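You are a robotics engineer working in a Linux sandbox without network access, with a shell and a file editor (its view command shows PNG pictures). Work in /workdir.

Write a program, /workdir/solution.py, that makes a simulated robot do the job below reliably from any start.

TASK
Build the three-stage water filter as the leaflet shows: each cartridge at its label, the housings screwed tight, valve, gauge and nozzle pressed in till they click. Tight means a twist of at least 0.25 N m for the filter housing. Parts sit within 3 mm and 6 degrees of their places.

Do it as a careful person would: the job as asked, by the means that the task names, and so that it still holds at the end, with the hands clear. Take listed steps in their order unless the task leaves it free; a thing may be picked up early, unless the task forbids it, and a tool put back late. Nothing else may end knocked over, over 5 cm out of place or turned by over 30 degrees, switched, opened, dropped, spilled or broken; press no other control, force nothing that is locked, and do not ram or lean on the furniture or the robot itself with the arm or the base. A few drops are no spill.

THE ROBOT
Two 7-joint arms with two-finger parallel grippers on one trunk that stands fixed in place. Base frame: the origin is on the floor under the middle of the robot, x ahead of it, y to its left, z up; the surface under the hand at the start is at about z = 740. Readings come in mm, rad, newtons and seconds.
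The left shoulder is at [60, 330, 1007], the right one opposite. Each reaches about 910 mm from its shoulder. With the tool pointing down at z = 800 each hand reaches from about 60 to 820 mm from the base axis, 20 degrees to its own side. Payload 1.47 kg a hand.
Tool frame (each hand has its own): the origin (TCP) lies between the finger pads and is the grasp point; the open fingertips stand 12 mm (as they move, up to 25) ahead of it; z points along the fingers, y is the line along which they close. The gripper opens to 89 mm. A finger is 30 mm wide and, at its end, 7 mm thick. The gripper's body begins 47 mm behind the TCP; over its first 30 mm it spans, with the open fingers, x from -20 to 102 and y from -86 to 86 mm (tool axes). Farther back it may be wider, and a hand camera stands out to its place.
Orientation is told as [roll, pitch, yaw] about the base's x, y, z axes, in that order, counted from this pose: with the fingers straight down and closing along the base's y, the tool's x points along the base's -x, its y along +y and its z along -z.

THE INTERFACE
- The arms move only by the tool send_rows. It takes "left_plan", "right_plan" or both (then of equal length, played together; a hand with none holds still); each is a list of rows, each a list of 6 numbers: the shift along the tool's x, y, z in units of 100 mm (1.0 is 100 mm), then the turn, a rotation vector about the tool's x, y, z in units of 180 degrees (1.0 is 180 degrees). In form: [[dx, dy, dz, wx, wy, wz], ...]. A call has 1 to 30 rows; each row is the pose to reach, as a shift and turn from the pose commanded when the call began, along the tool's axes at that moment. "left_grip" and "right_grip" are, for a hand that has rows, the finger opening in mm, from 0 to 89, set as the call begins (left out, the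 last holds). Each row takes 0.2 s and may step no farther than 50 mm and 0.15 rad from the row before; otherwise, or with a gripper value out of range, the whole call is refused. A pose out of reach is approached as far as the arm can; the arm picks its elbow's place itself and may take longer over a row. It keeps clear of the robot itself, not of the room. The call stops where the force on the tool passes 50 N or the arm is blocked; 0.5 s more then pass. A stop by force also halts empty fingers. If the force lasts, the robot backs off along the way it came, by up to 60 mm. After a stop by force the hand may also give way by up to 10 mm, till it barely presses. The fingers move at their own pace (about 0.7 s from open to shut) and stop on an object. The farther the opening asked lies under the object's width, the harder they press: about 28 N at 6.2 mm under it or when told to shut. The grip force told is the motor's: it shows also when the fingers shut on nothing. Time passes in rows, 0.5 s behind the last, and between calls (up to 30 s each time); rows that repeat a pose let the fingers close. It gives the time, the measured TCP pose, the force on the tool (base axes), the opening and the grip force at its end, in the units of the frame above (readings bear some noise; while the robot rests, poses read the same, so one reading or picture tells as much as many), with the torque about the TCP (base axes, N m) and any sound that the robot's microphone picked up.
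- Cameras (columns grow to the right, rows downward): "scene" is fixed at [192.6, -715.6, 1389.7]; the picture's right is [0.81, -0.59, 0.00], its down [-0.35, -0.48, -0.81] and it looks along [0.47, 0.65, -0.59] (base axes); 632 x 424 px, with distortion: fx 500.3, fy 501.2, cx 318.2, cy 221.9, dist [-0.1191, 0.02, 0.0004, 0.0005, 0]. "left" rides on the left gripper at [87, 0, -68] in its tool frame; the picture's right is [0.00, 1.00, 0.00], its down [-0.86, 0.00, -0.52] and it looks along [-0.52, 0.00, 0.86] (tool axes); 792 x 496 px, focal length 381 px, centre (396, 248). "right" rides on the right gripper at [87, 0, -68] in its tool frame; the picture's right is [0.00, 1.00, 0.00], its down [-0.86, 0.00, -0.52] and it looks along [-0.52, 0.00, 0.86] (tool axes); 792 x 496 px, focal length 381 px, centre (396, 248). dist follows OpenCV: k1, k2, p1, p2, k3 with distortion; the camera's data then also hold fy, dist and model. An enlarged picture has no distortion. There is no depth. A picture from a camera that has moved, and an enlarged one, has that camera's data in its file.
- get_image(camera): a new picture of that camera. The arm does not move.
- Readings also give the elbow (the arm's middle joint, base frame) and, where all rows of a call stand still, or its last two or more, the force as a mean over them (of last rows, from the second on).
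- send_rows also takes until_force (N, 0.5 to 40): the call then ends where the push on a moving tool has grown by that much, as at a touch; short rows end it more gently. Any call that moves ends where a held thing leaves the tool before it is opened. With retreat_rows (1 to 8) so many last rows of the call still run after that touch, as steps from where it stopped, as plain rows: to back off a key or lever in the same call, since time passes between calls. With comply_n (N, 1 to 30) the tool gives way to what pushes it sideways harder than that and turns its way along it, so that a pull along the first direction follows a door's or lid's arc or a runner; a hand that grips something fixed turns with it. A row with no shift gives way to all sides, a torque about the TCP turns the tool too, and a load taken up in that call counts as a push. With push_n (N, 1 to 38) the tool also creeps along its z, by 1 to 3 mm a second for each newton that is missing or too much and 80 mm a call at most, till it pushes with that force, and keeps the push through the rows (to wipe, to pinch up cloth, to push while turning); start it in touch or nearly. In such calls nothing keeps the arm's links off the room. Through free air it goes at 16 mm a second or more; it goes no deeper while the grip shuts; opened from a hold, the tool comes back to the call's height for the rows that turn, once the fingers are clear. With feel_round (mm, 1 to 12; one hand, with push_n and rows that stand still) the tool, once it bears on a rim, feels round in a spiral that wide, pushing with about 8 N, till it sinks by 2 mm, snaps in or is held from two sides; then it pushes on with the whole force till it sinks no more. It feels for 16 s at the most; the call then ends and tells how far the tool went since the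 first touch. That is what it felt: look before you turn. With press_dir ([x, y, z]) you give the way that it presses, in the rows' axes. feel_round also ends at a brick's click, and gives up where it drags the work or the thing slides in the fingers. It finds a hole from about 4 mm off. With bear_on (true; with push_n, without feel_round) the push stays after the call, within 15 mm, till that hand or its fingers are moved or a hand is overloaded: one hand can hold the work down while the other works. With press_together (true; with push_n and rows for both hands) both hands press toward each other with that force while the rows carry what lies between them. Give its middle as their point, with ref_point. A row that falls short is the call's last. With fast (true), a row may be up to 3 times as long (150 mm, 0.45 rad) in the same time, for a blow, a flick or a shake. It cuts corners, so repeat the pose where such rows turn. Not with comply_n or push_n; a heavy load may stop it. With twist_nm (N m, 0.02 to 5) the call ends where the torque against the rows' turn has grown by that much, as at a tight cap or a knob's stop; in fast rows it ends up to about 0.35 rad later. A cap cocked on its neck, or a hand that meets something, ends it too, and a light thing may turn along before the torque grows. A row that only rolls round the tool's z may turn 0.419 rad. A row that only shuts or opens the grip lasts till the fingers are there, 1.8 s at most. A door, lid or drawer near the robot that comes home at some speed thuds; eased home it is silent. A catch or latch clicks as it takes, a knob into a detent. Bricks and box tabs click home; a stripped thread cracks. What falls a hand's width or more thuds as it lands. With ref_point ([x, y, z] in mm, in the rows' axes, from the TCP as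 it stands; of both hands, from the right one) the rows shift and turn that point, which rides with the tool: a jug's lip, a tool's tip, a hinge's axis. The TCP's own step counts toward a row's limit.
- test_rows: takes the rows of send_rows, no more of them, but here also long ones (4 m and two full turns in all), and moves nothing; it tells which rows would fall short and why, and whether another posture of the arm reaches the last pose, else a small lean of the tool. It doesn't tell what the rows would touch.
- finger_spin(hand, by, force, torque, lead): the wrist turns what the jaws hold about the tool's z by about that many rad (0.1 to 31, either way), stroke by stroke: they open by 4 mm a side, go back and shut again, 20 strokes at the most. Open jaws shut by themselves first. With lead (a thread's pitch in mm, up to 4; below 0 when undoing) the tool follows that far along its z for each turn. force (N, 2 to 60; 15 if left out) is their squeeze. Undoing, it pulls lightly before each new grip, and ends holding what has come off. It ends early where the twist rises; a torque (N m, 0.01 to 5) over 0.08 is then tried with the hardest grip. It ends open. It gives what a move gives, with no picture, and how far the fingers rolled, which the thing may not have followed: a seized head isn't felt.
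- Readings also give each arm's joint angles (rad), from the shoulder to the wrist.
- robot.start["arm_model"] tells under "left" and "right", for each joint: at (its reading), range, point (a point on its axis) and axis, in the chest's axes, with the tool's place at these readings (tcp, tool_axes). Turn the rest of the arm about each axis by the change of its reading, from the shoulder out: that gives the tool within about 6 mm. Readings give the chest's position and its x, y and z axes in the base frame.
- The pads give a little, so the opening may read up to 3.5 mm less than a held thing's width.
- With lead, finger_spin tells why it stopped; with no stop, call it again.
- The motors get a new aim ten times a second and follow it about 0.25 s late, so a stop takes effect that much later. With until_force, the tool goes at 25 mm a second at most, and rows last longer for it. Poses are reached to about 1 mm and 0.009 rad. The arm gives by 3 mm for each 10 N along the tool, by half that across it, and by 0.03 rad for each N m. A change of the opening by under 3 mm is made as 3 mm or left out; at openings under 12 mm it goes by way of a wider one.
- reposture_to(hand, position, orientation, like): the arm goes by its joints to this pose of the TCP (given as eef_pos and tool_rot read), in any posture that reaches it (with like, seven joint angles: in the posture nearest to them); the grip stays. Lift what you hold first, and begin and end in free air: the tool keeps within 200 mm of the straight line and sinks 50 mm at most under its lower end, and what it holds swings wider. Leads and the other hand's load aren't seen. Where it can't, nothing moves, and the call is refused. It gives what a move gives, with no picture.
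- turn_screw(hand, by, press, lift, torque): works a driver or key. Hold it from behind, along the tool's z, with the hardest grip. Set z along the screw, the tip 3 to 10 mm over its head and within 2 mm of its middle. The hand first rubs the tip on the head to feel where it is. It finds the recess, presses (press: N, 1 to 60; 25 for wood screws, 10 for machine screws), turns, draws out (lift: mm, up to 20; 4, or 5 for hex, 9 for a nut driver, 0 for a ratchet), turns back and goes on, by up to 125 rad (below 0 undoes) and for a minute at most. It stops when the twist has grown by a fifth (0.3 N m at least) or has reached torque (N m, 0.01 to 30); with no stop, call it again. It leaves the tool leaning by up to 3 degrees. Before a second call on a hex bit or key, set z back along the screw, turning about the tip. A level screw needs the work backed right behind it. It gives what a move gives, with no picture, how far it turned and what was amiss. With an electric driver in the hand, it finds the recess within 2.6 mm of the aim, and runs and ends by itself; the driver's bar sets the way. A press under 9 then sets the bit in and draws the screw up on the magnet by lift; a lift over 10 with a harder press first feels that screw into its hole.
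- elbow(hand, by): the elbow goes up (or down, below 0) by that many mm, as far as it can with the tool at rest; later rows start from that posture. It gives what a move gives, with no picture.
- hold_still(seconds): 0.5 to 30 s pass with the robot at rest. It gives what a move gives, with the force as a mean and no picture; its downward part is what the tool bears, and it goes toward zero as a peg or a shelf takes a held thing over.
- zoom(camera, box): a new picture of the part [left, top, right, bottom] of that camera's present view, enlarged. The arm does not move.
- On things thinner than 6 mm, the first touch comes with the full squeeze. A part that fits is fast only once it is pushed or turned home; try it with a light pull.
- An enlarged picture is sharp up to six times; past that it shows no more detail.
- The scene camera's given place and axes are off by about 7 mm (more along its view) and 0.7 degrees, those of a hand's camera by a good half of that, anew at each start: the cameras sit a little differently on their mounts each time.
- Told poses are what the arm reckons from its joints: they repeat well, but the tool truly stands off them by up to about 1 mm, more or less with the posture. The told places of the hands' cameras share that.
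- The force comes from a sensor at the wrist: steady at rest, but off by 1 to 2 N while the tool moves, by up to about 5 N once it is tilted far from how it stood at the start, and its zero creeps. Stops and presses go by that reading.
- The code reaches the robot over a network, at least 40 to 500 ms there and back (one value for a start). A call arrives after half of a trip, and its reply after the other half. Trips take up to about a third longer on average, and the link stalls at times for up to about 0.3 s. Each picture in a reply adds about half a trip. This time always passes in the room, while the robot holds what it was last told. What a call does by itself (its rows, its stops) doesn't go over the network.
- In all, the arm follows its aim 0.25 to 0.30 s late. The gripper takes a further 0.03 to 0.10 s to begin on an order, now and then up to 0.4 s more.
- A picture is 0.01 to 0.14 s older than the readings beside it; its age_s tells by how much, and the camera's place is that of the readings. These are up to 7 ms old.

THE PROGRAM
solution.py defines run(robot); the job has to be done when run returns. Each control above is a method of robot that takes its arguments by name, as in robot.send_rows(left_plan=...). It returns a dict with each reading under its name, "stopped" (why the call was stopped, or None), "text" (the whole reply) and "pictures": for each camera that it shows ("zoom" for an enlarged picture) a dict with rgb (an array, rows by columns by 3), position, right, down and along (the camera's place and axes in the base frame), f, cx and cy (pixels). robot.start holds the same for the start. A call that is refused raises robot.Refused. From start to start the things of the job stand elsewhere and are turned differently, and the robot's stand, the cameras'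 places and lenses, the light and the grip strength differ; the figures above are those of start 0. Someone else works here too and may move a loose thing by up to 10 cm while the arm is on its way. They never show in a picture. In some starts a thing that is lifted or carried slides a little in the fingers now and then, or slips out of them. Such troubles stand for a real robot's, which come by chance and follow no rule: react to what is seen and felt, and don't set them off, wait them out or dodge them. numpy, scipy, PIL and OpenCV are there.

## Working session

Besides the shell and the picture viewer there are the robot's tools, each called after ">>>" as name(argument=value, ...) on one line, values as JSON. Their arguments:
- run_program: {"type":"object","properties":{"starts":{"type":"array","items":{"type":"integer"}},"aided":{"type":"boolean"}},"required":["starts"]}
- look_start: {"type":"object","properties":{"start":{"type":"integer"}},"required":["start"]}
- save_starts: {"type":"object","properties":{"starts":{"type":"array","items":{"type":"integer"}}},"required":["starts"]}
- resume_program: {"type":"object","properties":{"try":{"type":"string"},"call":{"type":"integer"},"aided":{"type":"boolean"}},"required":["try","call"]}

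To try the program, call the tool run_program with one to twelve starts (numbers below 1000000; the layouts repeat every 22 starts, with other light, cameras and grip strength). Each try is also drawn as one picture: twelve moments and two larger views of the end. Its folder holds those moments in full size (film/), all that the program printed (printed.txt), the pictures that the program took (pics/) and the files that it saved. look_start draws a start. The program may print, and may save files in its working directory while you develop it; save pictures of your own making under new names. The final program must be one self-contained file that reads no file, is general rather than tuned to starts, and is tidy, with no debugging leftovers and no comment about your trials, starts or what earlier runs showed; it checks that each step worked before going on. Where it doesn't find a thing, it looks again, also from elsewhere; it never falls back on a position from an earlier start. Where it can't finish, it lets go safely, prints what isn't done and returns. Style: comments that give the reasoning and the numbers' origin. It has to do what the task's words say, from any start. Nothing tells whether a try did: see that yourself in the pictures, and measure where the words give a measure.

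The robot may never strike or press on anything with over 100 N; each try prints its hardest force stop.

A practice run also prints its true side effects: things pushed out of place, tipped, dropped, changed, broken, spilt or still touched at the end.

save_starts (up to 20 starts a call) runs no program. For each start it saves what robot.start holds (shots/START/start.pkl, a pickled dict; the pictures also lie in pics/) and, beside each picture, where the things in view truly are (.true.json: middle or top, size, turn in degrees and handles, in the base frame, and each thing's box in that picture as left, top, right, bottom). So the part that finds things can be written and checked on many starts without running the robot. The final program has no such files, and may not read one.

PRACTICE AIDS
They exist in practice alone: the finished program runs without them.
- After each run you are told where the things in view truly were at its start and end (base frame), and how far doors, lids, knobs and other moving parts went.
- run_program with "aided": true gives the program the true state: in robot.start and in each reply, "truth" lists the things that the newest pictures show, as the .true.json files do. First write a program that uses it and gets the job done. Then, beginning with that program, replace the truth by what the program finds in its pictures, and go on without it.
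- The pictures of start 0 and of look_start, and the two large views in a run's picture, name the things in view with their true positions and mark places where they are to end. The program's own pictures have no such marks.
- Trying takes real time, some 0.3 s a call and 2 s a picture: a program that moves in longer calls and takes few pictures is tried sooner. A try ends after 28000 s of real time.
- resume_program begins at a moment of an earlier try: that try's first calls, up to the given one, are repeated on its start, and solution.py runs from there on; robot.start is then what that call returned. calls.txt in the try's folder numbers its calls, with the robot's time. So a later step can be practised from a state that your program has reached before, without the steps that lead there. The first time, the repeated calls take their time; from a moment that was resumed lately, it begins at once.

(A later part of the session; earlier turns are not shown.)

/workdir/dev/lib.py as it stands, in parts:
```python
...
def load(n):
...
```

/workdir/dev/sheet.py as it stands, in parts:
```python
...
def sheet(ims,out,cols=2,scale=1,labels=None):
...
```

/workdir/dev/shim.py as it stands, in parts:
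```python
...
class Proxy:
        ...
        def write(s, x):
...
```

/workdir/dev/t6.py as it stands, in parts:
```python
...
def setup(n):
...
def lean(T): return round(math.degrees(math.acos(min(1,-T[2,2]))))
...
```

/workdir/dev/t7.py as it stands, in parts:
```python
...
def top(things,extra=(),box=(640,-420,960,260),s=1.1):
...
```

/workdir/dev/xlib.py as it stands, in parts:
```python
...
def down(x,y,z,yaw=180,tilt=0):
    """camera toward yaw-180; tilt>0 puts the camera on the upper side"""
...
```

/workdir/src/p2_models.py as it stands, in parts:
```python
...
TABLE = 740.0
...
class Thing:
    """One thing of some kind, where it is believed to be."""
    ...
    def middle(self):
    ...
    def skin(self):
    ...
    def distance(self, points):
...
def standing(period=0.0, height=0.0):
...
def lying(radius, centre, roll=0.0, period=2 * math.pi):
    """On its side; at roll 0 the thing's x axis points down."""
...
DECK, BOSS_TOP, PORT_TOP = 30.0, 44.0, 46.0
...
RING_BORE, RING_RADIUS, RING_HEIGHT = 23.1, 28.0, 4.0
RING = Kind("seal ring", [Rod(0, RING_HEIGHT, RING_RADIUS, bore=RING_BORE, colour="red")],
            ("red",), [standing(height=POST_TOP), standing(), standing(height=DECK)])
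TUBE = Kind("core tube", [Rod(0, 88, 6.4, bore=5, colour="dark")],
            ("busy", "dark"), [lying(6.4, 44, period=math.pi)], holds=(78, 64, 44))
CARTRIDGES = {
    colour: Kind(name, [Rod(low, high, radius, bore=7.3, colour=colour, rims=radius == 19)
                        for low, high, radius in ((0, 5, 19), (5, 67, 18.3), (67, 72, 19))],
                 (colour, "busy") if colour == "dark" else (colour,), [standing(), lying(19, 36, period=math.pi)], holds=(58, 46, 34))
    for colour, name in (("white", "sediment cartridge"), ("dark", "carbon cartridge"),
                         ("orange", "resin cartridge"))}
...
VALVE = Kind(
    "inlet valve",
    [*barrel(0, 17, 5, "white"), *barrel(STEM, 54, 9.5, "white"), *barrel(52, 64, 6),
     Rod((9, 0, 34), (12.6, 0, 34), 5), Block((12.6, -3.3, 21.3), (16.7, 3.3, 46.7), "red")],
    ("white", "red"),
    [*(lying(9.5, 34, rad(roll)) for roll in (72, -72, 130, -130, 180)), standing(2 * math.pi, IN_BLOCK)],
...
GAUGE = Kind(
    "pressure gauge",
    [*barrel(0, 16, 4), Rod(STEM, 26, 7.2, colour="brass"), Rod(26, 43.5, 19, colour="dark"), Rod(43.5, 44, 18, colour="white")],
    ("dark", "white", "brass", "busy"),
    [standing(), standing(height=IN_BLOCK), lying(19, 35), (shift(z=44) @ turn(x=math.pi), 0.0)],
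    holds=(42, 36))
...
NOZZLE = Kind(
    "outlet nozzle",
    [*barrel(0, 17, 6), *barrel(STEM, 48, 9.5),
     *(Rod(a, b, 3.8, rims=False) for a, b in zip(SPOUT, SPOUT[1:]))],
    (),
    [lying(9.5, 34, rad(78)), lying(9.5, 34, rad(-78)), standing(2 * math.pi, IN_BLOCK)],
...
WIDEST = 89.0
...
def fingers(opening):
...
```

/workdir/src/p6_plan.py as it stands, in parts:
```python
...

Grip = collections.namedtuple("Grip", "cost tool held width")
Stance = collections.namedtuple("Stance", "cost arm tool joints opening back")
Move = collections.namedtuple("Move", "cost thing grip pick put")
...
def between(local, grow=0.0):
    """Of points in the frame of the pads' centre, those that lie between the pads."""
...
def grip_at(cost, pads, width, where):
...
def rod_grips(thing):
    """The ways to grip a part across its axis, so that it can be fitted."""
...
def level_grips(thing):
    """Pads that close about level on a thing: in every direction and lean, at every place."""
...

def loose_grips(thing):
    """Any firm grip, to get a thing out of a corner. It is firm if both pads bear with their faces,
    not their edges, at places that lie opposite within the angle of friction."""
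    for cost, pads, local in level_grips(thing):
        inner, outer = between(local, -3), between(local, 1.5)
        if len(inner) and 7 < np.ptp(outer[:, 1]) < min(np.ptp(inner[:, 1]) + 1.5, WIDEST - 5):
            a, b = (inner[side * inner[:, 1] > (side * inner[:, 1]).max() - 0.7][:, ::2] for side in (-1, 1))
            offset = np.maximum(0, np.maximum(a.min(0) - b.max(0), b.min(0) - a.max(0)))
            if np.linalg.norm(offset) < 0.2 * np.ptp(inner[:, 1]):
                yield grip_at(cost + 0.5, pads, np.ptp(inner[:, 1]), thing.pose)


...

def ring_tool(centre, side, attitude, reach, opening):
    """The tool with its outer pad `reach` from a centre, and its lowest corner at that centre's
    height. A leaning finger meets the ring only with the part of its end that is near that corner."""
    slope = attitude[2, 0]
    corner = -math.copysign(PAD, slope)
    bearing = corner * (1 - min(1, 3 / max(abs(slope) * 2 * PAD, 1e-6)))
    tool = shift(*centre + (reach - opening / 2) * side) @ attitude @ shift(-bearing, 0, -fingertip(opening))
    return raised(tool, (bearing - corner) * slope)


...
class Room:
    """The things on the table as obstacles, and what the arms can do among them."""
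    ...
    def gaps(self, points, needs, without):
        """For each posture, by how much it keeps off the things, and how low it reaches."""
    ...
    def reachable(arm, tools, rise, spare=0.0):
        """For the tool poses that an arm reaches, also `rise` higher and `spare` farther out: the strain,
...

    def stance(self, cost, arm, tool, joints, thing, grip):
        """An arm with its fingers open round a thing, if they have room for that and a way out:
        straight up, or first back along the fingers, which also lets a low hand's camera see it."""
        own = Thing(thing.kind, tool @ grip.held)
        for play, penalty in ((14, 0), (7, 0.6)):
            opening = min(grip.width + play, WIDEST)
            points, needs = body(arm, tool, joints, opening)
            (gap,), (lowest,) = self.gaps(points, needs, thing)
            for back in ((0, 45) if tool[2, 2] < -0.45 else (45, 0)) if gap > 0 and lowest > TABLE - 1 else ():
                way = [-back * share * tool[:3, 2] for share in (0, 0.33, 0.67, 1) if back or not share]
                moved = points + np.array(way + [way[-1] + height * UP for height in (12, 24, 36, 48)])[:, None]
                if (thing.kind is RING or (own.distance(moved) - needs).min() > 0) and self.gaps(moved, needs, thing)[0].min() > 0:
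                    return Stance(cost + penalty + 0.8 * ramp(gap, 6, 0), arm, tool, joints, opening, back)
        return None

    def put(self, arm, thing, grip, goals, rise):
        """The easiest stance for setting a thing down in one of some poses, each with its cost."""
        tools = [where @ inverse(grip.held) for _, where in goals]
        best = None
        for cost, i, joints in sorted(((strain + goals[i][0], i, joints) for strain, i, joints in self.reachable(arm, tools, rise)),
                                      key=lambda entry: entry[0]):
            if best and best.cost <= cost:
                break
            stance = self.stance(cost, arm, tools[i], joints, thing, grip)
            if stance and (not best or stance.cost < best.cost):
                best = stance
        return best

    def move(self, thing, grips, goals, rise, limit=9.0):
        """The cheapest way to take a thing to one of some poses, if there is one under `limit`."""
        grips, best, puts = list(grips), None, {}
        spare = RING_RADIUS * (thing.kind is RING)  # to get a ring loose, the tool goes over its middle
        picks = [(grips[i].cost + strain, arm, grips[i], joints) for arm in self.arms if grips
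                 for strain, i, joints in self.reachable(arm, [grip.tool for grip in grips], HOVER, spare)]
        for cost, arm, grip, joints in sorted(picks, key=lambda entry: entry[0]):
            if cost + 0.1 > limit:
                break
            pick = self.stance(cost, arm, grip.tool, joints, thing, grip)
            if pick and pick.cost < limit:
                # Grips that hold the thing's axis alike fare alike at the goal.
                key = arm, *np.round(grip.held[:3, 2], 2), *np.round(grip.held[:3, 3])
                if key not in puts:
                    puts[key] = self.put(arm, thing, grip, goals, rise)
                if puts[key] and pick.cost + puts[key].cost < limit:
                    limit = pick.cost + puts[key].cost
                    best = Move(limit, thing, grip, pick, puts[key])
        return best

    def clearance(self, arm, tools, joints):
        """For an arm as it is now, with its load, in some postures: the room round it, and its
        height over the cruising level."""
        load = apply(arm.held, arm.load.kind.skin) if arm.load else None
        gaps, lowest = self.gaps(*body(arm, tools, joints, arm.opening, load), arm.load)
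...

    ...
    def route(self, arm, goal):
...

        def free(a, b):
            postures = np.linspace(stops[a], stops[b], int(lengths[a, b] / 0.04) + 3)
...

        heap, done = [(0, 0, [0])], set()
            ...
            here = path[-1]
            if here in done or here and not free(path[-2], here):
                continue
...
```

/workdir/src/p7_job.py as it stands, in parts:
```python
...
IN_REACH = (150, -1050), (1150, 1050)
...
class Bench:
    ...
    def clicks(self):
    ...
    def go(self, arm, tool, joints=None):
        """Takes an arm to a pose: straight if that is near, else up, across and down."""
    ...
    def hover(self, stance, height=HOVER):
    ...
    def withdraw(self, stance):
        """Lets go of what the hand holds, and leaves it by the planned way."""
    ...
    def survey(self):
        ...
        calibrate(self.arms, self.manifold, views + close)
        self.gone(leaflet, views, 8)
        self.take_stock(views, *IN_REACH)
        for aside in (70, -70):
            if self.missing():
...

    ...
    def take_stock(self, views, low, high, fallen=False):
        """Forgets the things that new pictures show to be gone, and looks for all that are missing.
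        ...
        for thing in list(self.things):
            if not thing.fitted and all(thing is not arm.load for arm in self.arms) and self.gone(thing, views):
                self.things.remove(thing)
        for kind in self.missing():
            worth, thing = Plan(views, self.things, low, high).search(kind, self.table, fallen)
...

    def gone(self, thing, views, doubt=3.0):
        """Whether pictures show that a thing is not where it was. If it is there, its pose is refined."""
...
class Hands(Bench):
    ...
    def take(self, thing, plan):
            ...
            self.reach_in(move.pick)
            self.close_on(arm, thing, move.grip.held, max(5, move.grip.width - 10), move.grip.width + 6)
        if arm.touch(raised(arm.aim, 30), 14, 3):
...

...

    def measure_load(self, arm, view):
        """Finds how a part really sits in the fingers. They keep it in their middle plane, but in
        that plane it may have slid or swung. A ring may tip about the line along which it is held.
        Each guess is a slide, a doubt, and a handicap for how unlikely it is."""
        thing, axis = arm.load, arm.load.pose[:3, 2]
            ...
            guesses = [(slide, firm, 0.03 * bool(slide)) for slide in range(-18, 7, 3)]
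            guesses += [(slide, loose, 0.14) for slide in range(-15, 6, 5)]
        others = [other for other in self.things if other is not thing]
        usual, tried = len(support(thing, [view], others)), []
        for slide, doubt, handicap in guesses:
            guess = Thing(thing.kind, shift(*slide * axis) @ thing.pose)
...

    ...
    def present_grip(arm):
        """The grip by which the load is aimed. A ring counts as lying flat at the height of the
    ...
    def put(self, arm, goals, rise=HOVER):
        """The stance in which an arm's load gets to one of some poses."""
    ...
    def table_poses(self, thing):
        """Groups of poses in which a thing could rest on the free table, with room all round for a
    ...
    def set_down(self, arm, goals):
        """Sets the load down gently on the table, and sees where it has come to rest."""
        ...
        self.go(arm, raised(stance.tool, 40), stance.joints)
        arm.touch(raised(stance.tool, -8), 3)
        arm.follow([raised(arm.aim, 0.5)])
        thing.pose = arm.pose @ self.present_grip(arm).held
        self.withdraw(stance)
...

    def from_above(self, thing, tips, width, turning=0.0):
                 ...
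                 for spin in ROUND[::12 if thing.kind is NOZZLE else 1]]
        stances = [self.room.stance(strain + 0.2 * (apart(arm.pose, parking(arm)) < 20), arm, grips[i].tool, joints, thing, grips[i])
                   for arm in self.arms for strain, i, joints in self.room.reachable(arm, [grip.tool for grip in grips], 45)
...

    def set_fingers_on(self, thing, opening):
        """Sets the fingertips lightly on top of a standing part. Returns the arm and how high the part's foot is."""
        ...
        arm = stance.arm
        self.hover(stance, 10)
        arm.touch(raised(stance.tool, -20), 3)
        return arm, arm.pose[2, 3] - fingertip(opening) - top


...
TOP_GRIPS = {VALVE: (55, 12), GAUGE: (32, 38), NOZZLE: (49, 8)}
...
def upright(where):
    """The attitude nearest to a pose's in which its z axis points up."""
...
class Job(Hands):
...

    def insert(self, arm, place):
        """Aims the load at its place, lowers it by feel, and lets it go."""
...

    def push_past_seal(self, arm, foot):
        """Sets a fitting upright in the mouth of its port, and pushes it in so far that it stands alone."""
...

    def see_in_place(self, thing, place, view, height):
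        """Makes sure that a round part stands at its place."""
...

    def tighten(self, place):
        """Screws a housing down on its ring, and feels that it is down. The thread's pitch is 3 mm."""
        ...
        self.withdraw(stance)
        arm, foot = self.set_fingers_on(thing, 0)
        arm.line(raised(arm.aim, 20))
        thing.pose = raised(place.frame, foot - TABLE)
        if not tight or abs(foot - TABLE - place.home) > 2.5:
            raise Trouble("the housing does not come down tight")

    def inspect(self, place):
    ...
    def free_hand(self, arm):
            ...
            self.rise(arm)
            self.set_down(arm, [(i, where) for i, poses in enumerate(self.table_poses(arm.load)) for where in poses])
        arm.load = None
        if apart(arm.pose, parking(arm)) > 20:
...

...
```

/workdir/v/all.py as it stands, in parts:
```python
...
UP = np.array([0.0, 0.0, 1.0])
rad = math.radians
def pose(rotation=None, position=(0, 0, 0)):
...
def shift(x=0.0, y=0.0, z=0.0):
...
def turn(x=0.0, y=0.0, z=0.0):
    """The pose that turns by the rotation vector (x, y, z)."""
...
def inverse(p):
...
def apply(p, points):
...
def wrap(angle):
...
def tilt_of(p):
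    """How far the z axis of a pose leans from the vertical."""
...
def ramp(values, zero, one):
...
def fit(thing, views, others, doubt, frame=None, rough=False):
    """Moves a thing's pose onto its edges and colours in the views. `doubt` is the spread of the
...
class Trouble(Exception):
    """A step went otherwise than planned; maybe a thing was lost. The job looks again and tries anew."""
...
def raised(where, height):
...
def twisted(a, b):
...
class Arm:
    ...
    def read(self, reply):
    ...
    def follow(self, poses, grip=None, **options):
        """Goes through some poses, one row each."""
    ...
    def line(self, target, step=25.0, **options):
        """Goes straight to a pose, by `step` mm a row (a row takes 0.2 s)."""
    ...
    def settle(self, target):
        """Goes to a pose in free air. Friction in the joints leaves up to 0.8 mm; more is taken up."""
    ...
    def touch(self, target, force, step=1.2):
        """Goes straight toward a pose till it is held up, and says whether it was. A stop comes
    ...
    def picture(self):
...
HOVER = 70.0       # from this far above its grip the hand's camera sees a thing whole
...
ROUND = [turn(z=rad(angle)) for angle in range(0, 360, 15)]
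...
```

```bash
cd /workdir && python3 - <<'E'
p='src/p7_job.py'; s=open(p).read()
def rep(a,b,n=1):
    global s
    assert s.count(a)==n,(s.count(a),a)
    s=s.replace(a,b)
rep('''        self.gone(leaflet, views, 8)
        self.take_stock(views, *IN_REACH)
''','''        self.things.remove(leaflet)  # it is found anew, now that the cameras are known
        self.take_stock(views, *IN_REACH)
''')
rep('''            if not thing.fitted and all(thing is not arm.load for arm in self.arms) and self.gone(thing, views):
                self.things.remove(thing)
''','''            inside = (low < thing.middle[:2]).all() and (thing.middle[:2] < high).all()
            if inside and not thing.fitted and self.gone(thing, views):
                self.things.remove(thing)
''')
rep('''    def measure_load(self, arm, view):
        """Finds how a part really sits in the fingers. They keep it in their middle plane, but in
        that plane it may have slid or swung. A ring may tip about the line along which it is held.
        Each guess is a slide, a doubt, and a handicap for how unlikely it is."""''','''    def measure_load(self, arm, view, felt=False):
        """Finds how a part really sits in the fingers. They keep it in their middle plane, but in
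        that plane it may have slid or swung. These look much alike, unless the height of its end has
        just been `felt`. A ring may tip about the line along which it is held.
        Each guess is a slide, a doubt, and a handicap for how unlikely it is."""''')
rep('''            guesses += [(slide, loose, 0.14) for slide in range(-15, 6, 5)]
''','''            guesses += [(slide, loose, 0.14) for slide in range(-15, 6, 5)]
            if felt:
                guesses = [(0, np.multiply(loose, (1, 1, 0.2, 1, 1, 1)), 0)]
''')
rep('''        arm.touch(raised(stance.tool, -8), 3)
        arm.follow([raised(arm.aim, 0.5)])
        thing.pose''','''        arm.touch(raised(arm.aim, TABLE - 8 - thing.skin[:, 2].min()), 3)
        arm.follow([raised(arm.aim, 0.5)])
        thing.pose''')
rep('''            self.set_down(arm, [(i, where) for i, poses in enumerate(self.table_poses(arm.load)) for where in poses])
''','''            # If the fingers are in the way, it has to drop the last bit.
            self.set_down(arm, [(i + drop, raised(where, drop)) for i, poses in enumerate(self.table_poses(arm.load))
                                for where in poses for drop in (0, 12, 24, 48)])
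''')
a=s.index('    def insert(self, arm, place):'); b=s.index('    def push_past_seal(')
s=s[:a]+'''    def aim(self, arm, place, felt):
        """Holds the load upright just over its place. Returns the stance, the mouth and the foot of that
        place, and the tool's pose for the load's lower end at the origin. The load is measured from
        24 mm up: lower down, the mouth's rim would be taken for its own."""
        thing = arm.load
        goals = place.goals
        for gap in (36, 16, 16) if thing.kind is RING else (24, 24, 24):
            stance = self.put(arm, goals, place.rise)
            self.go(arm, raised(stance.tool, place.entry - place.rest + gap), stance.joints)
            view = arm.picture()
            self.measure_load(arm, view, felt)
            if thing.kind is RING and tilt_of(thing.pose) > rad(25):
                raise Trouble("the seal ring hangs askew")
            mouth, foot = self.mouth(place, view)
            held = self.present_grip(arm).held
            now = arm.pose @ held
            goals = [(3 * twisted(spin, np.eye(4)), shift(*foot + place.rest * UP) @ upright(now) @ spin) for spin in ROUND]
            if gap < 36 and tilt_of(now) < rad(3) and np.linalg.norm((now[:3, 3] - mouth)[:2]) < 4:
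                break
        tool = upright(now) @ inverse(held)
        arm.settle(shift(*mouth + 14 * UP) @ tool)  # still clear, if the load has slid since
        return stance, mouth, foot, tool

    def insert(self, arm, place):
        """Aims the load at its place, lowers it by feel, and lets it go."""
        thing, place.clicks = arm.load, self.clicks()
        for attempt in range(3):
            stance, mouth, foot, tool = self.aim(arm, place, attempt > 0)
            rest = foot + place.rest * UP
            if thing.kind is RING:
                # The inner finger comes to rest on the boss, and from there the ring falls round it.
                arm.touch(shift(*mouth - 3 * UP) @ tool, 2, 0.8)
                break
            # A fitting meets its seal 4 mm down. Other parts may seem up to 12 mm higher than they are, after a slide.
            aimed = mouth[2] - 3.5 if thing.kind in TOP_GRIPS else rest[2]
            self.lower(arm, aimed, [shift(*point) @ tool for point in (mouth - 5 * UP, rest - 4 * UP)])
            if thing.pose[2, 3] < min(mouth[2] - 1.5, aimed + 12):
                break
            # What holds it up is a rim, which tells how high its end truly is.
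            rim = min((mouth[2], foot[2] + BOSS_TOP), key=lambda height: abs(height - thing.pose[2, 3]))
            arm.held = inverse(arm.pose) @ raised(thing.pose, rim - thing.pose[2, 3])
            arm.line(raised(arm.aim, mouth[2] + 24 - rim), 8)
        else:
            raise Trouble(f"the {thing.kind.name} does not go into its place")
        if thing.kind in TOP_GRIPS:
            self.push_past_seal(arm, rest)
        unsure = thing.kind in (TUBE, *CARTRIDGES.values()) and abs(thing.pose[2, 3] - rest[2]) > 2.5
        arm.follow([raised(arm.aim, 0.5)])
        self.withdraw(stance)
        if thing.kind not in TOP_GRIPS:
            self.see_in_place(thing, place, arm.picture(), place.home if thing.kind is RING else place.rest)
        if unsure:
            self.feel_in_place(thing, place)
        place.thing, thing.fitted = thing, True

    @staticmethod
    def lower(arm, height, way):
        """Lowers the load till it rests. Where a rim holds it up, the hand feels round for the hole:
        gently, or the part would swing in the fingers."""
        for tool in way:
            if arm.touch(tool, 3.5):
                break
        before = math.inf
        while height + 1.8 < arm.load.pose[2, 3] < before - 1.5:
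            before = arm.load.pose[2, 3]
            arm.follow([arm.aim] * 2, push_n=5, feel_round=4, press_dir=(-arm.aim[2, :3]).tolist())
            if arm.load.pose[2, 3] > height:
                arm.follow([raised(arm.aim, 1)])
                arm.touch(raised(arm.aim, height - 4 - arm.load.pose[2, 3]), 3.5)

'''+s[b:]
rep('''    def tighten(self, place):''','''    def feel_in_place(self, thing, place):
        """Makes sure by touch that a part is down. A core tube is the highest thing at its boss, so
        for a cartridge the fingers come down on either side of it."""
        arm, foot = self.set_fingers_on(thing, 22 * (thing.kind in CARTRIDGES.values()))
        arm.line(raised(arm.aim, HOVER))
        thing.pose = raised(place.frame, foot - TABLE)
        if abs(foot - TABLE - place.home) > 2.5:
            fit(thing, [arm.picture()], self.things, (3, 3, 0, 0, 0, 0))
            raise Trouble(f"the {thing.kind.name} is not down in its place", None if foot > TABLE + place.home else thing)

    def tighten(self, place):''')
rep('''        arm, foot = self.set_fingers_on(thing, 0)
        arm.line(raised(arm.aim, 20))
        thing.pose = raised(place.frame, foot - TABLE)
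        if not tight or abs(foot - TABLE - place.home) > 2.5:
            raise Trouble("the housing does not come down tight")
''','''        self.feel_in_place(thing, place)
        if not tight:
            raise Trouble("the housing does not come tight")
''')
rep('''        self.hover(stance, 10)
        arm.touch(raised(stance.tool, -20), 3)
''','''        self.hover(stance, 15)
        arm.touch(raised(stance.tool, -20), 3)
''')
open(p,'w').write(s)
p='src/p2_models.py'; s=open(p).read()
rep('''[lying(6.4, 44, period=math.pi)], holds''','''[lying(6.4, 44, period=math.pi), standing()], holds''')
open(p,'w').write(s)
E
cat dev/t7.py dev/t6.py dev/lib.py | head -120
```

```text
exec(open('/workdir/dev/t6.py').read().split("if __name__")[0])
def top(things,extra=(),box=(640,-420,960,260),s=1.1):
    im=np.full((int((box[2]-box[0])*s),int((box[3]-box[1])*s),3),235,np.uint8)
    col={'blue':(200,100,30),'wood':(90,160,200),'red':(0,0,220),'white':(150,150,150),'dark':(30,30,30),'orange':(0,120,255)}
    for t in things:
        P=t.skin; o=np.argsort(P[:,2])
        for p,c in zip(P[o],t.kind.colours[o]): cv2.circle(im,(int((box[3]-p[1])*s),int((box[2]-p[0])*s)),int(2 if t.kind.radius<60 else 5),col.get(c,(90,130,90)),-1)
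    for P in extra:
        for p in P: cv2.circle(im,(int((box[3]-p[1])*s),int((box[2]-p[0])*s)),1,(255,0,255),-1)
    return im
if __name__=='__main__':
  ims=[];lab=[]
  for n in (1,2,4,5,6,7,10,11,13,15,16,18,19,20,21):
    arms,things,table=setup(n); room=Room(arms,things,TABLE); s=f'{n}'
    for t in things:
        if t.kind in(VALVE,GAUGE,NOZZLE):
            P=room.picks(t)
            if not any(room.pick(t,*p) for p in P):
                s+=f' {t.kind.name.split()[1]}:{len(P)}'
                for a in arms:
                    d=(t.middle-a.chain.shoulder)[:2]; s+=f' {np.linalg.norm(d):.0f}@{math.degrees(math.acos(abs(unit(d)@t.pose[:2,2]))):.0f}'
    print(s); ims.append(top(things,box=(660,-400,940,120),s=1)); lab.append(s)
  sheet(ims,'v/a.png',cols=3,labels=lab)
exec(open('/workdir/dev/lib.py').read())
KINDS={k.name:k for k in [MANIFOLD,LEAFLET,HOLDER,FITTING_BLOCK,TUBE_BLOCK,RING,TUBE,*CARTRIDGES.values(),HOUSING,VALVE,GAUGE,NOZZLE]}
class R:
    def __init__(s,n): s.start=pickle.load(open(f'/workdir/shots/{n}/start.pkl','rb'))
def setup(n):
    K,table,m=pickle.load(open(f'/workdir/data/w{n}.pkl','rb')); r=R(n)
    arms=[Arm(r,'left'),Arm(r,'right')]; things=[Thing(KINDS[k],p) for k,p in K]
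    return arms,things,table
def lean(T): return round(math.degrees(math.acos(min(1,-T[2,2]))))
if __name__=='__main__':
  for n in map(int,sys.argv[1:]):
    arms,things,table=setup(n); room=Room(arms,things,TABLE); M=things[0].pose; s=f'{n}:'; t0=time.time()
    for t,x in zip([t for t in things if t.kind is RING],BOSSES): t.pose=M@shift(x,0,30); t.fitted=True
    early={k:any(room.pick(t,*p) for p in room.picks(t)) for k in(VALVE,GAUGE,NOZZLE) for t in things if t.kind is k}
    steps=[(TUBE,shift(x,0,30),30) for x in BOSSES]+[(k,shift(x,0,44),90) for k,x in zip(CARTRIDGES.values(),BOSSES)]+[(HOUSING,shift(x,0,41),92) for x in BOSSES]+[(k,shift(*p,41.5),30) for k,p in((VALVE,VALVE_PORT),(GAUGE,GAUGE_PORT),(NOZZLE,NOZZLE_PORT))]
    for k,seat,rise in steps:
        seat=M@seat; best=None
        for t in things:
            if t.kind is k and not t.fitted:
                m=room.move(t,lambda arm,g: room.best_stance(arm,[seat@r@inverse(g.held) for r in ROUND],g.width,rise,[t])); last=t
                if m and(not best or m.cost<best.cost): best=m
        s+=f' {k.name[0]}{k.name.split()[-1][0]}'
        if best: s+=f'{best.pick.arm.name[0].upper()}{lean(best.pick.tool)}/{lean(best.put.tool)}({best.cost:.1f})'; last=best.thing
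        else: s+='-NONE'+('' if any(room.pick(last,*p) for p in room.picks(last)) else '-nopick'+('' if early.get(k,1) else '-never'))
        last.pose=seat@shift(z={HOUSING:-7,VALVE:-9.5,GAUGE:-9.5}.get(k,0)); last.fitted=True
    print(s,f'{time.time()-t0:.0f}s',flush=True)
import sys,pickle,time,glob,os
sys.path.insert(0,'/workdir/dev')
from sheet import sheet
PARTS=sorted(glob.glob('/workdir/src/p*.py'))
exec(compile(''.join(open(p).read() for p in PARTS),'/workdir/v/all.py','exec')); open('/workdir/v/all.py','w').write(''.join(open(p).read() for p in PARTS))
np.set_printoptions(precision=2,suppress=True,linewidth=170)
def load(n):
    L=pickle.load(open(f'/workdir/data/s{n}.pkl','rb')); T={}
    for l in L:
        for t in l[4] or []: T[(t['name'],tuple(t['centre']))]=t
    return L[:-1],L[-1][3],list(T.values())
class FakeArm:
    def __init__(s,h): s.name=h; s.mounting=np.eye(4)
def views_of(L):
    arms={h:FakeArm(h) for h in('left','right')}; V=[]
    for tag,h,p,r,_ in L:
        a=arms[h]; a.pose=pose(Rotation.from_euler('xyz',r[h+'_tool_rot']).as_matrix()@TOOL_DOWN,r[h+'_eef_pos']); a.opening=r[h+'_grip_width']
        v=View(p,a); v.tag=tag; v.rgb=p['rgb']; V.append(v)
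    return arms,V
def draw(v,things,crop=None,zoom=1):
    im=np.ascontiguousarray(v.rgb[...,::-1]).copy()
    if zoom!=1: im=cv2.resize(im,None,fx=zoom,fy=zoom,interpolation=cv2.INTER_CUBIC)
    for t in things:
        e=Edges(t,v,[o for o in things if o is not t]); d,w=e.nearest(3)
        for u,dd,ww in zip(e.pixels,d,w):
            u=(u+.5)*zoom-.5; cv2.circle(im,(int(u[0]*16),int(u[1]*16)),14,(0,255,0) if ww>.4 and abs(dd)<1.5 else (255,0,255),-1,cv2.LINE_AA,4)
    if crop is not None:
        c=(v.project(np.array([crop[0]]))[0][0]*zoom).astype(int); h=crop[1]
        im=cv2.copyMakeBorder(im,2*h,2*h,2*h,2*h,0); c=np.clip(c,-h,np.array(v.size)*zoom+h-1).astype(int)+2*h; im=im[c[1]-h:c[1]+h,c[0]-h:c[0]+h].copy()
    return im
```

```bash
cd /workdir && cat > dev/t20.py <<'E'
exec(open('/workdir/dev/t7.py').read().split("if __name__")[0])
ims=[];lab=[]
for n in map(int,sys.argv[1:]):
    arms,things,table=setup(n); im=top(things,box=(560,-460,980,320),s=1)
    for a in arms:
        sh=a.chain.shoulder
        for r in (715,850): cv2.circle(im,(int(320-sh[1]),int(980-sh[0])),r,(0,160,0) if r==715 else (0,0,255),1)
    ims.append(im); lab.append(str(n))
sheet(ims,'v/a.png',cols=2,labels=lab)
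E
python3 dev/t20.py 2 4 10 20 1 8
```

```text
Traceback (most recent call last):
  File "/workdir/dev/t20.py", line 1, in <module>
    exec(open('/workdir/dev/t7.py').read().split("if __name__")[0])
    ~~~~^^^^^^^^^^^^^^^^^^^^^^^^^^^^^^^^^^^^^^^^^^^^^^^^^^^^^^^^^^^
  File "<string>", line 1
    exec(open('/workdir/dev/t6.py').read().split("
                                                 ^
SyntaxError: unterminated string literal (detected at line 1)
```

View /workdir/v/a.png

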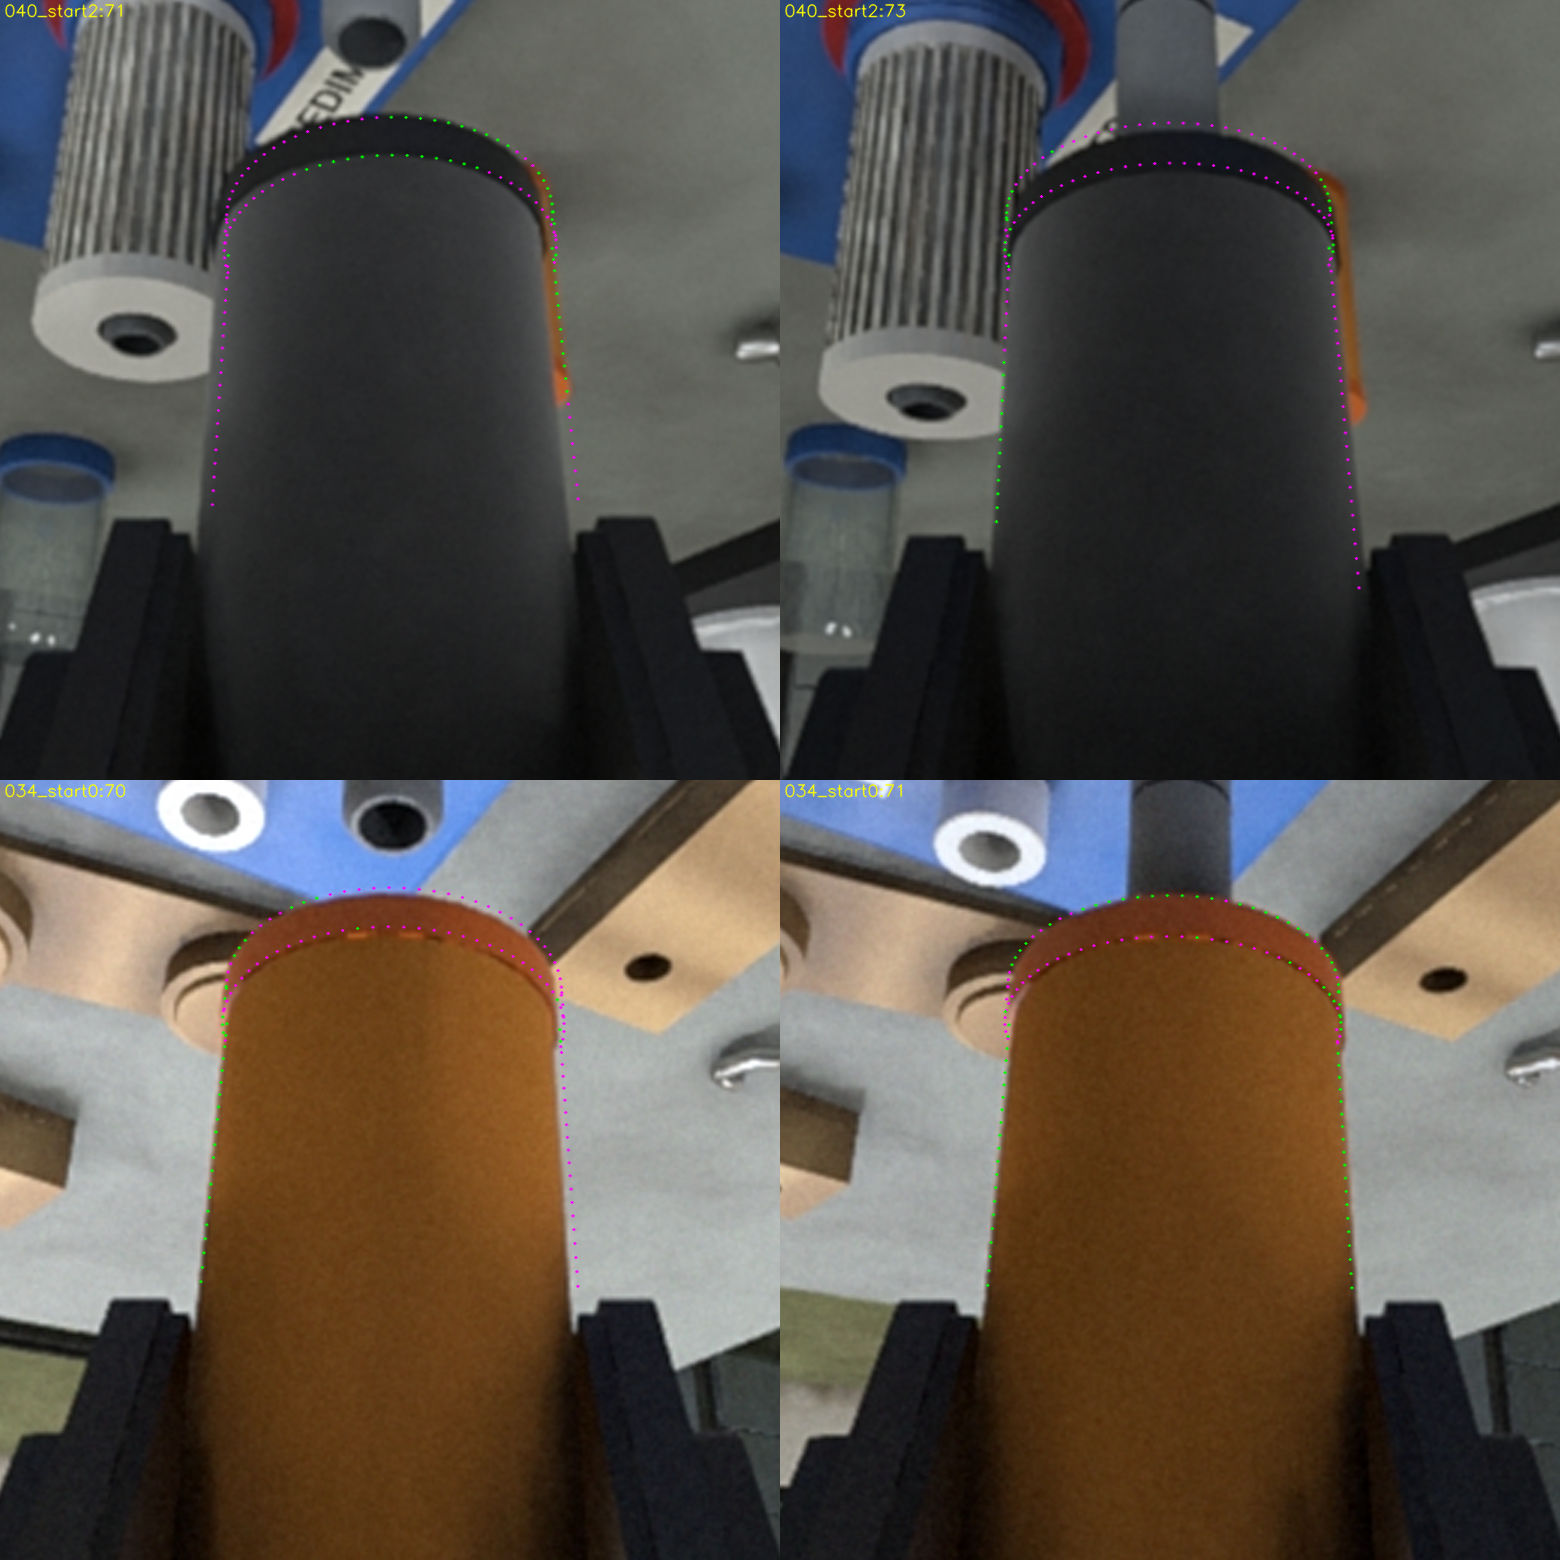

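```bash
cd /workdir && sed -i '1s/.*/exec(open("\/workdir\/dev\/t7.py").read().split("\\nif __name__")[0])/' dev/t20.py && python3 dev/t20.py 2 4 10 20 1 8 && echo ok
```

```text
ok
```

View /workdir/v/a.png

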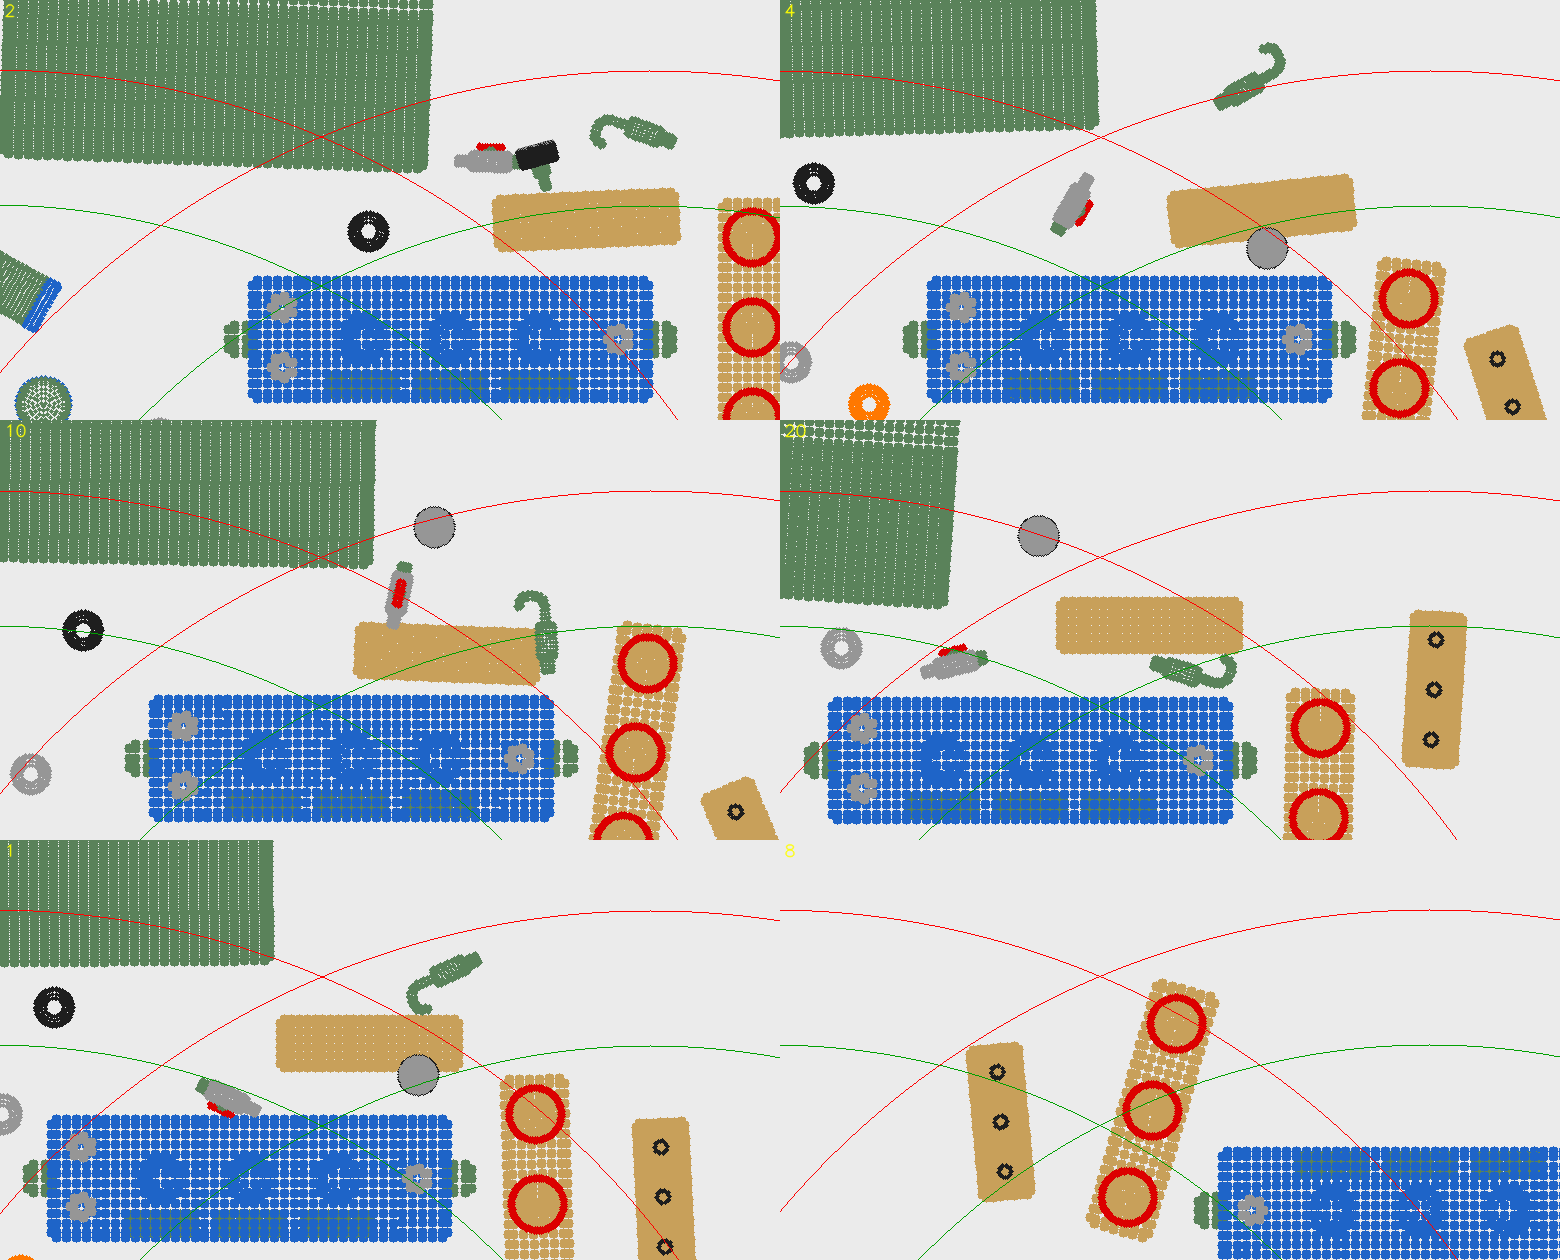

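```bash
cd /workdir && python3 - <<'E'
p='src/p6_plan.py'; s=open(p).read()
def rep(a,b,n=1):
    global s
    assert s.count(a)==n,(s.count(a),a)
    s=s.replace(a,b)
rep('''Grip = collections.namedtuple("Grip", "cost tool held width")''','''Grip = collections.namedtuple("Grip", "cost tool held width swing", defaults=[0])''')
a=s.index('def loose_grips('); b=s.index('def ring_tool(')
s=s[:a]+'''def swung(thing, angle):
    """A thing's pose after a turn about the vertical through the middle of its axis."""
    hub = apply(thing.pose, (0, 0, thing.kind.middle[2]))
    return shift(*hub) @ turn(z=angle) @ shift(*-hub) @ thing.pose


def loose_grips(thing):
    """Any firm grip, to get a thing out of a corner. It is firm if both pads bear with their faces,
    not their edges, at places that lie opposite within the angle of friction. Pads that close aslant
    on the middle of a slim lying part will do as well, as they swing it into their own direction."""
    slim = thing.kind in (TUBE, VALVE, NOZZLE) and abs(thing.pose[2, 2]) < 0.3
    hub = apply(thing.pose, (0, 0, thing.kind.middle[2]))
    for cost, pads, local in level_grips(thing):
        inner, outer = between(local, -3), between(local, 1.5)
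        if not len(inner) or not 7 < np.ptp(outer[:, 1]) < WIDEST - 12:
            continue
        width = np.ptp(inner[:, 1])
        a, b = (inner[side * inner[:, 1] > (side * inner[:, 1]).max() - 0.7][:, ::2] for side in (-1, 1))
        offset = np.maximum(0, np.maximum(a.min(0) - b.max(0), b.min(0) - a.max(0)))
        swing = wrap(2 * (math.atan2(*pads[1::-1, 1]) + math.pi / 2 - math.atan2(*thing.pose[1::-1, 2]))) / 2
        if np.ptp(outer[:, 1]) < width + 1.5 and np.linalg.norm(offset) < 0.2 * width:
            yield grip_at(cost + 0.5 + ramp(width, 50, 75), pads, width, thing.pose)
        elif slim and abs(swing) < rad(62) and np.linalg.norm(np.cross(apply(inverse(pads), hub), pads[2, :3])) < 8:
            grip = grip_at(cost + 1 + abs(swing), pads, 19, swung(thing, swing))
            yield grip._replace(width=np.ptp(outer[:, 1]), swing=swing)


'''+s[b:]
rep('''    def stance(self, cost, arm, tool, joints, thing, grip):
        """An arm with its fingers open round a thing, if they have room for that and a way out:
        straight up, or first back along the fingers, which also lets a low hand's camera see it."""
        own = Thing(thing.kind, tool @ grip.held)
        for play, penalty in ((14, 0), (7, 0.6)):
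            opening = min(grip.width + play, WIDEST)
''','''    def stance(self, cost, arm, tool, joints, thing, where, width):
        """An arm with its fingers open round a thing in some pose, if they have room for that and a way
        out: straight up, or first back along the fingers, which also lets a low hand's camera see it."""
        own = Thing(thing.kind, where)
        for play, penalty in ((14, 0), (7, 0.6)):
            opening = min(width + play, WIDEST)
''')
rep('''self.stance(cost, arm, tools[i], joints, thing, grip)''','''self.stance(cost, arm, tools[i], joints, thing, goals[i][1], grip.width)''')
a=s.index('    def move(self'); b=s.index('    def clearance(')
s=s[:a]+'''    def free(self, thing, poses):
        """Whether a thing can pass through some poses and at most graze the others."""
        return self.gaps(np.array([apply(where, thing.kind.skin) for where in poses]), 0, thing)[0].min() > -2.5

    def picks(self, thing, grips):
        """The grips that an arm reaches: their cost so far, the arm, grip and posture, the cheapest first."""
        grips = list(grips)
        spare = RING_RADIUS * (thing.kind is RING)  # to get a ring loose, the tool goes over its middle
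        return sorted(((grips[i].cost + strain, arm, grips[i], joints) for arm in self.arms if grips
                       for strain, i, joints in self.reachable(arm, [grip.tool for grip in grips], HOVER, spare)),
                      key=lambda entry: entry[0])

    def pick(self, thing, cost, arm, grip, joints):
        stance = self.stance(cost, arm, grip.tool, joints, thing, thing.pose, grip.width)
        if stance and (not grip.swing or self.free(thing, [swung(thing, share * grip.swing) for share in (0.33, 0.67, 1)])):
            return stance
        return None

    def move(self, thing, grips, goals, rise, limit=9.0):
        """The cheapest way to take a thing to one of some poses, if there is one under `limit`."""
        best, puts = None, {}
        for cost, arm, grip, joints in self.picks(thing, grips):
            if cost + 0.1 > limit:
                break
            pick = self.pick(thing, cost, arm, grip, joints)
            if pick and pick.cost < limit:
                # Grips that hold the thing's axis alike fare alike at the goal.
                key = arm, *np.round(grip.held[:3, 2], 2), *np.round(grip.held[:3, 3])
                if key not in puts:
                    puts[key] = self.put(arm, thing, grip, goals, rise)
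                if puts[key] and pick.cost + puts[key].cost < limit:
                    limit = pick.cost + puts[key].cost
                    best = Move(limit, thing, grip, pick, puts[key])
        return best

    def without(self, thing, *added):
        return Room(self.arms, [other for other in self.things if other is not thing] + list(added))

'''+s[b:]
rep('''        def free(a, b):''','''        def passable(a, b):''')
rep('''not free(path[-2], here)''','''not passable(path[-2], here)''')
open(p,'w').write(s)

p='src/p7_job.py'; s=open(p).read()
rep('''arm, grips[i].tool, joints, thing, grips[i])''','''arm, grips[i].tool, joints, thing, thing.pose, width)''')
rep('''max(5, move.grip.width - 10), move.grip.width + 6)''','''5 if move.grip.swing else max(5, move.grip.width - 10), move.grip.width + 6)''')
open(p,'w').write(s)
E
cat > dev/t21.py <<'E'
"""which fittings can be picked at all: rod / loose / swing, with all things and with neighbours removed"""
exec(open("/workdir/dev/t6.py").read().split("\nif __name__")[0])
def first(room,t,P):
    return next(((st,p[2]) for p in P for st in [room.pick(t,*p)] if st),None)
def say(r): return '-' if not r else f'{r[0].arm.name[0].upper()}{lean(r[0].tool)} c{r[0].cost:.1f} w{r[1].width:.0f} s{math.degrees(r[1].swing):.0f}'
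for n in map(int,sys.argv[1:]):
    arms,things,table=setup(n); room=Room(arms,things)
    for t in things:
        if t.kind in (VALVE,GAUGE,NOZZLE):
            t0=time.time(); r=first(room,t,room.picks(t,rod_grips(t)))
            if r and r[0].cost<2.5: continue
            P=room.picks(t,loose_grips(t)); l=first(room,t,P); s=f'{n} {t.kind.name}: rod {say(r)} | loose {say(l)} ({len(P)}) {time.time()-t0:.0f}s'
            if not (r or l):
                P=sorted(P+room.picks(t,rod_grips(t)),key=lambda e:e[0])
                for o in things:
                    if o is not t and o.distance(t.middle)<110: s+=f'\n      w/o {o.kind.name}: {say(first(room.without(o),t,P))}'
            print(s,flush=True)
E
(OMP_NUM_THREADS=1 python3 dev/t21.py 0 1 2 3 4 5 6 7 8 9 10 > /tmp/a.txt 2>&1 & OMP_NUM_THREADS=1 python3 dev/t21.py 11 12 13 14 15 16 17 18 19 20 21 > /tmp/b.txt 2>&1; wait; cat /tmp/a.txt /tmp/b.txt)
```

```text
0 inlet valve: rod - | loose R45 c0.7 w27 s0 (334) 2s
1 inlet valve: rod - | loose L15 c0.9 w19 s0 (933) 2s
1 outlet nozzle: rod - | loose R31 c1.0 w50 s0 (43) 2s
2 inlet valve: rod - | loose R31 c1.4 w10 s0 (209) 2s
2 pressure gauge: rod - | loose R15 c1.9 w37 s0 (1) 3s
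2 outlet nozzle: rod - | loose R45 c1.0 w48 s0 (59) 2s
3 inlet valve: rod - | loose R30 c0.6 w26 s0 (587) 2s
4 outlet nozzle: rod - | loose R45 c2.6 w60 s61 (16) 2s
5 outlet nozzle: rod - | loose - (602) 6s
      w/o manifold: R30 c2.0 w19 s0
      w/o seal holder: -
      w/o fitting block: R0 c1.9 w19 s0
      w/o seal ring: -
      w/o seal ring: -
      w/o pressure gauge: -
6 inlet valve: rod - | loose R30 c1.2 w64 s0 (107) 2s
6 outlet nozzle: rod - | loose R17 c0.8 w49 s0 (642) 3s
7 inlet valve: rod - | loose R60 c2.4 w26 s0 (143) 2s
7 pressure gauge: rod - | loose R0 c0.5 w40 s0 (264) 4s
10 inlet valve: rod - | loose R30 c1.2 w15 s-3 (560) 3s
10 outlet nozzle: rod - | loose R15 c0.8 w33 s0 (437) 2s
11 outlet nozzle: rod - | loose R60 c1.4 w20 s0 (49) 2s
12 inlet valve: rod - | loose R45 c0.7 w26 s0 (459) 2s
13 inlet valve: rod - | loose L15 c0.8 w47 s0 (737) 2s
13 outlet nozzle: rod - | loose L60 c2.5 w12 s0 (11) 2s
14 outlet nozzle: rod - | loose R45 c1.0 w18 s0 (50) 2s
15 inlet valve: rod - | loose R15 c1.5 w18 s0 (877) 2s
15 pressure gauge: rod - | loose R0 c0.8 w37 s0 (204) 3s
16 inlet valve: rod - | loose L30 c0.6 w27 s0 (598) 2s
16 outlet nozzle: rod - | loose - (582) 6s
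      w/o manifold: R17 c2.2 w19 s0
      w/o seal holder: -
      w/o fitting block: R30 c1.7 w19 s0
      w/o seal ring: -
      w/o pressure gauge: -
17 inlet valve: rod - | loose R60 c2.6 w26 s0 (61) 2s
18 inlet valve: rod - | loose R15 c1.2 w64 s0 (802) 3s
19 outlet nozzle: rod - | loose R17 c1.4 w49 s0 (500) 3s
20 outlet nozzle: rod - | loose - (555) 6s
      w/o manifold: R30 c2.1 w19 s0
      w/o seal holder: -
      w/o fitting block: R15 c2.0 w19 s0
21 inlet valve: rod - | loose R30 c0.7 w26 s0 (597) 2s
21 outlet nozzle: rod - | loose R0 c1.8 w12 s0 (413) 2s
```

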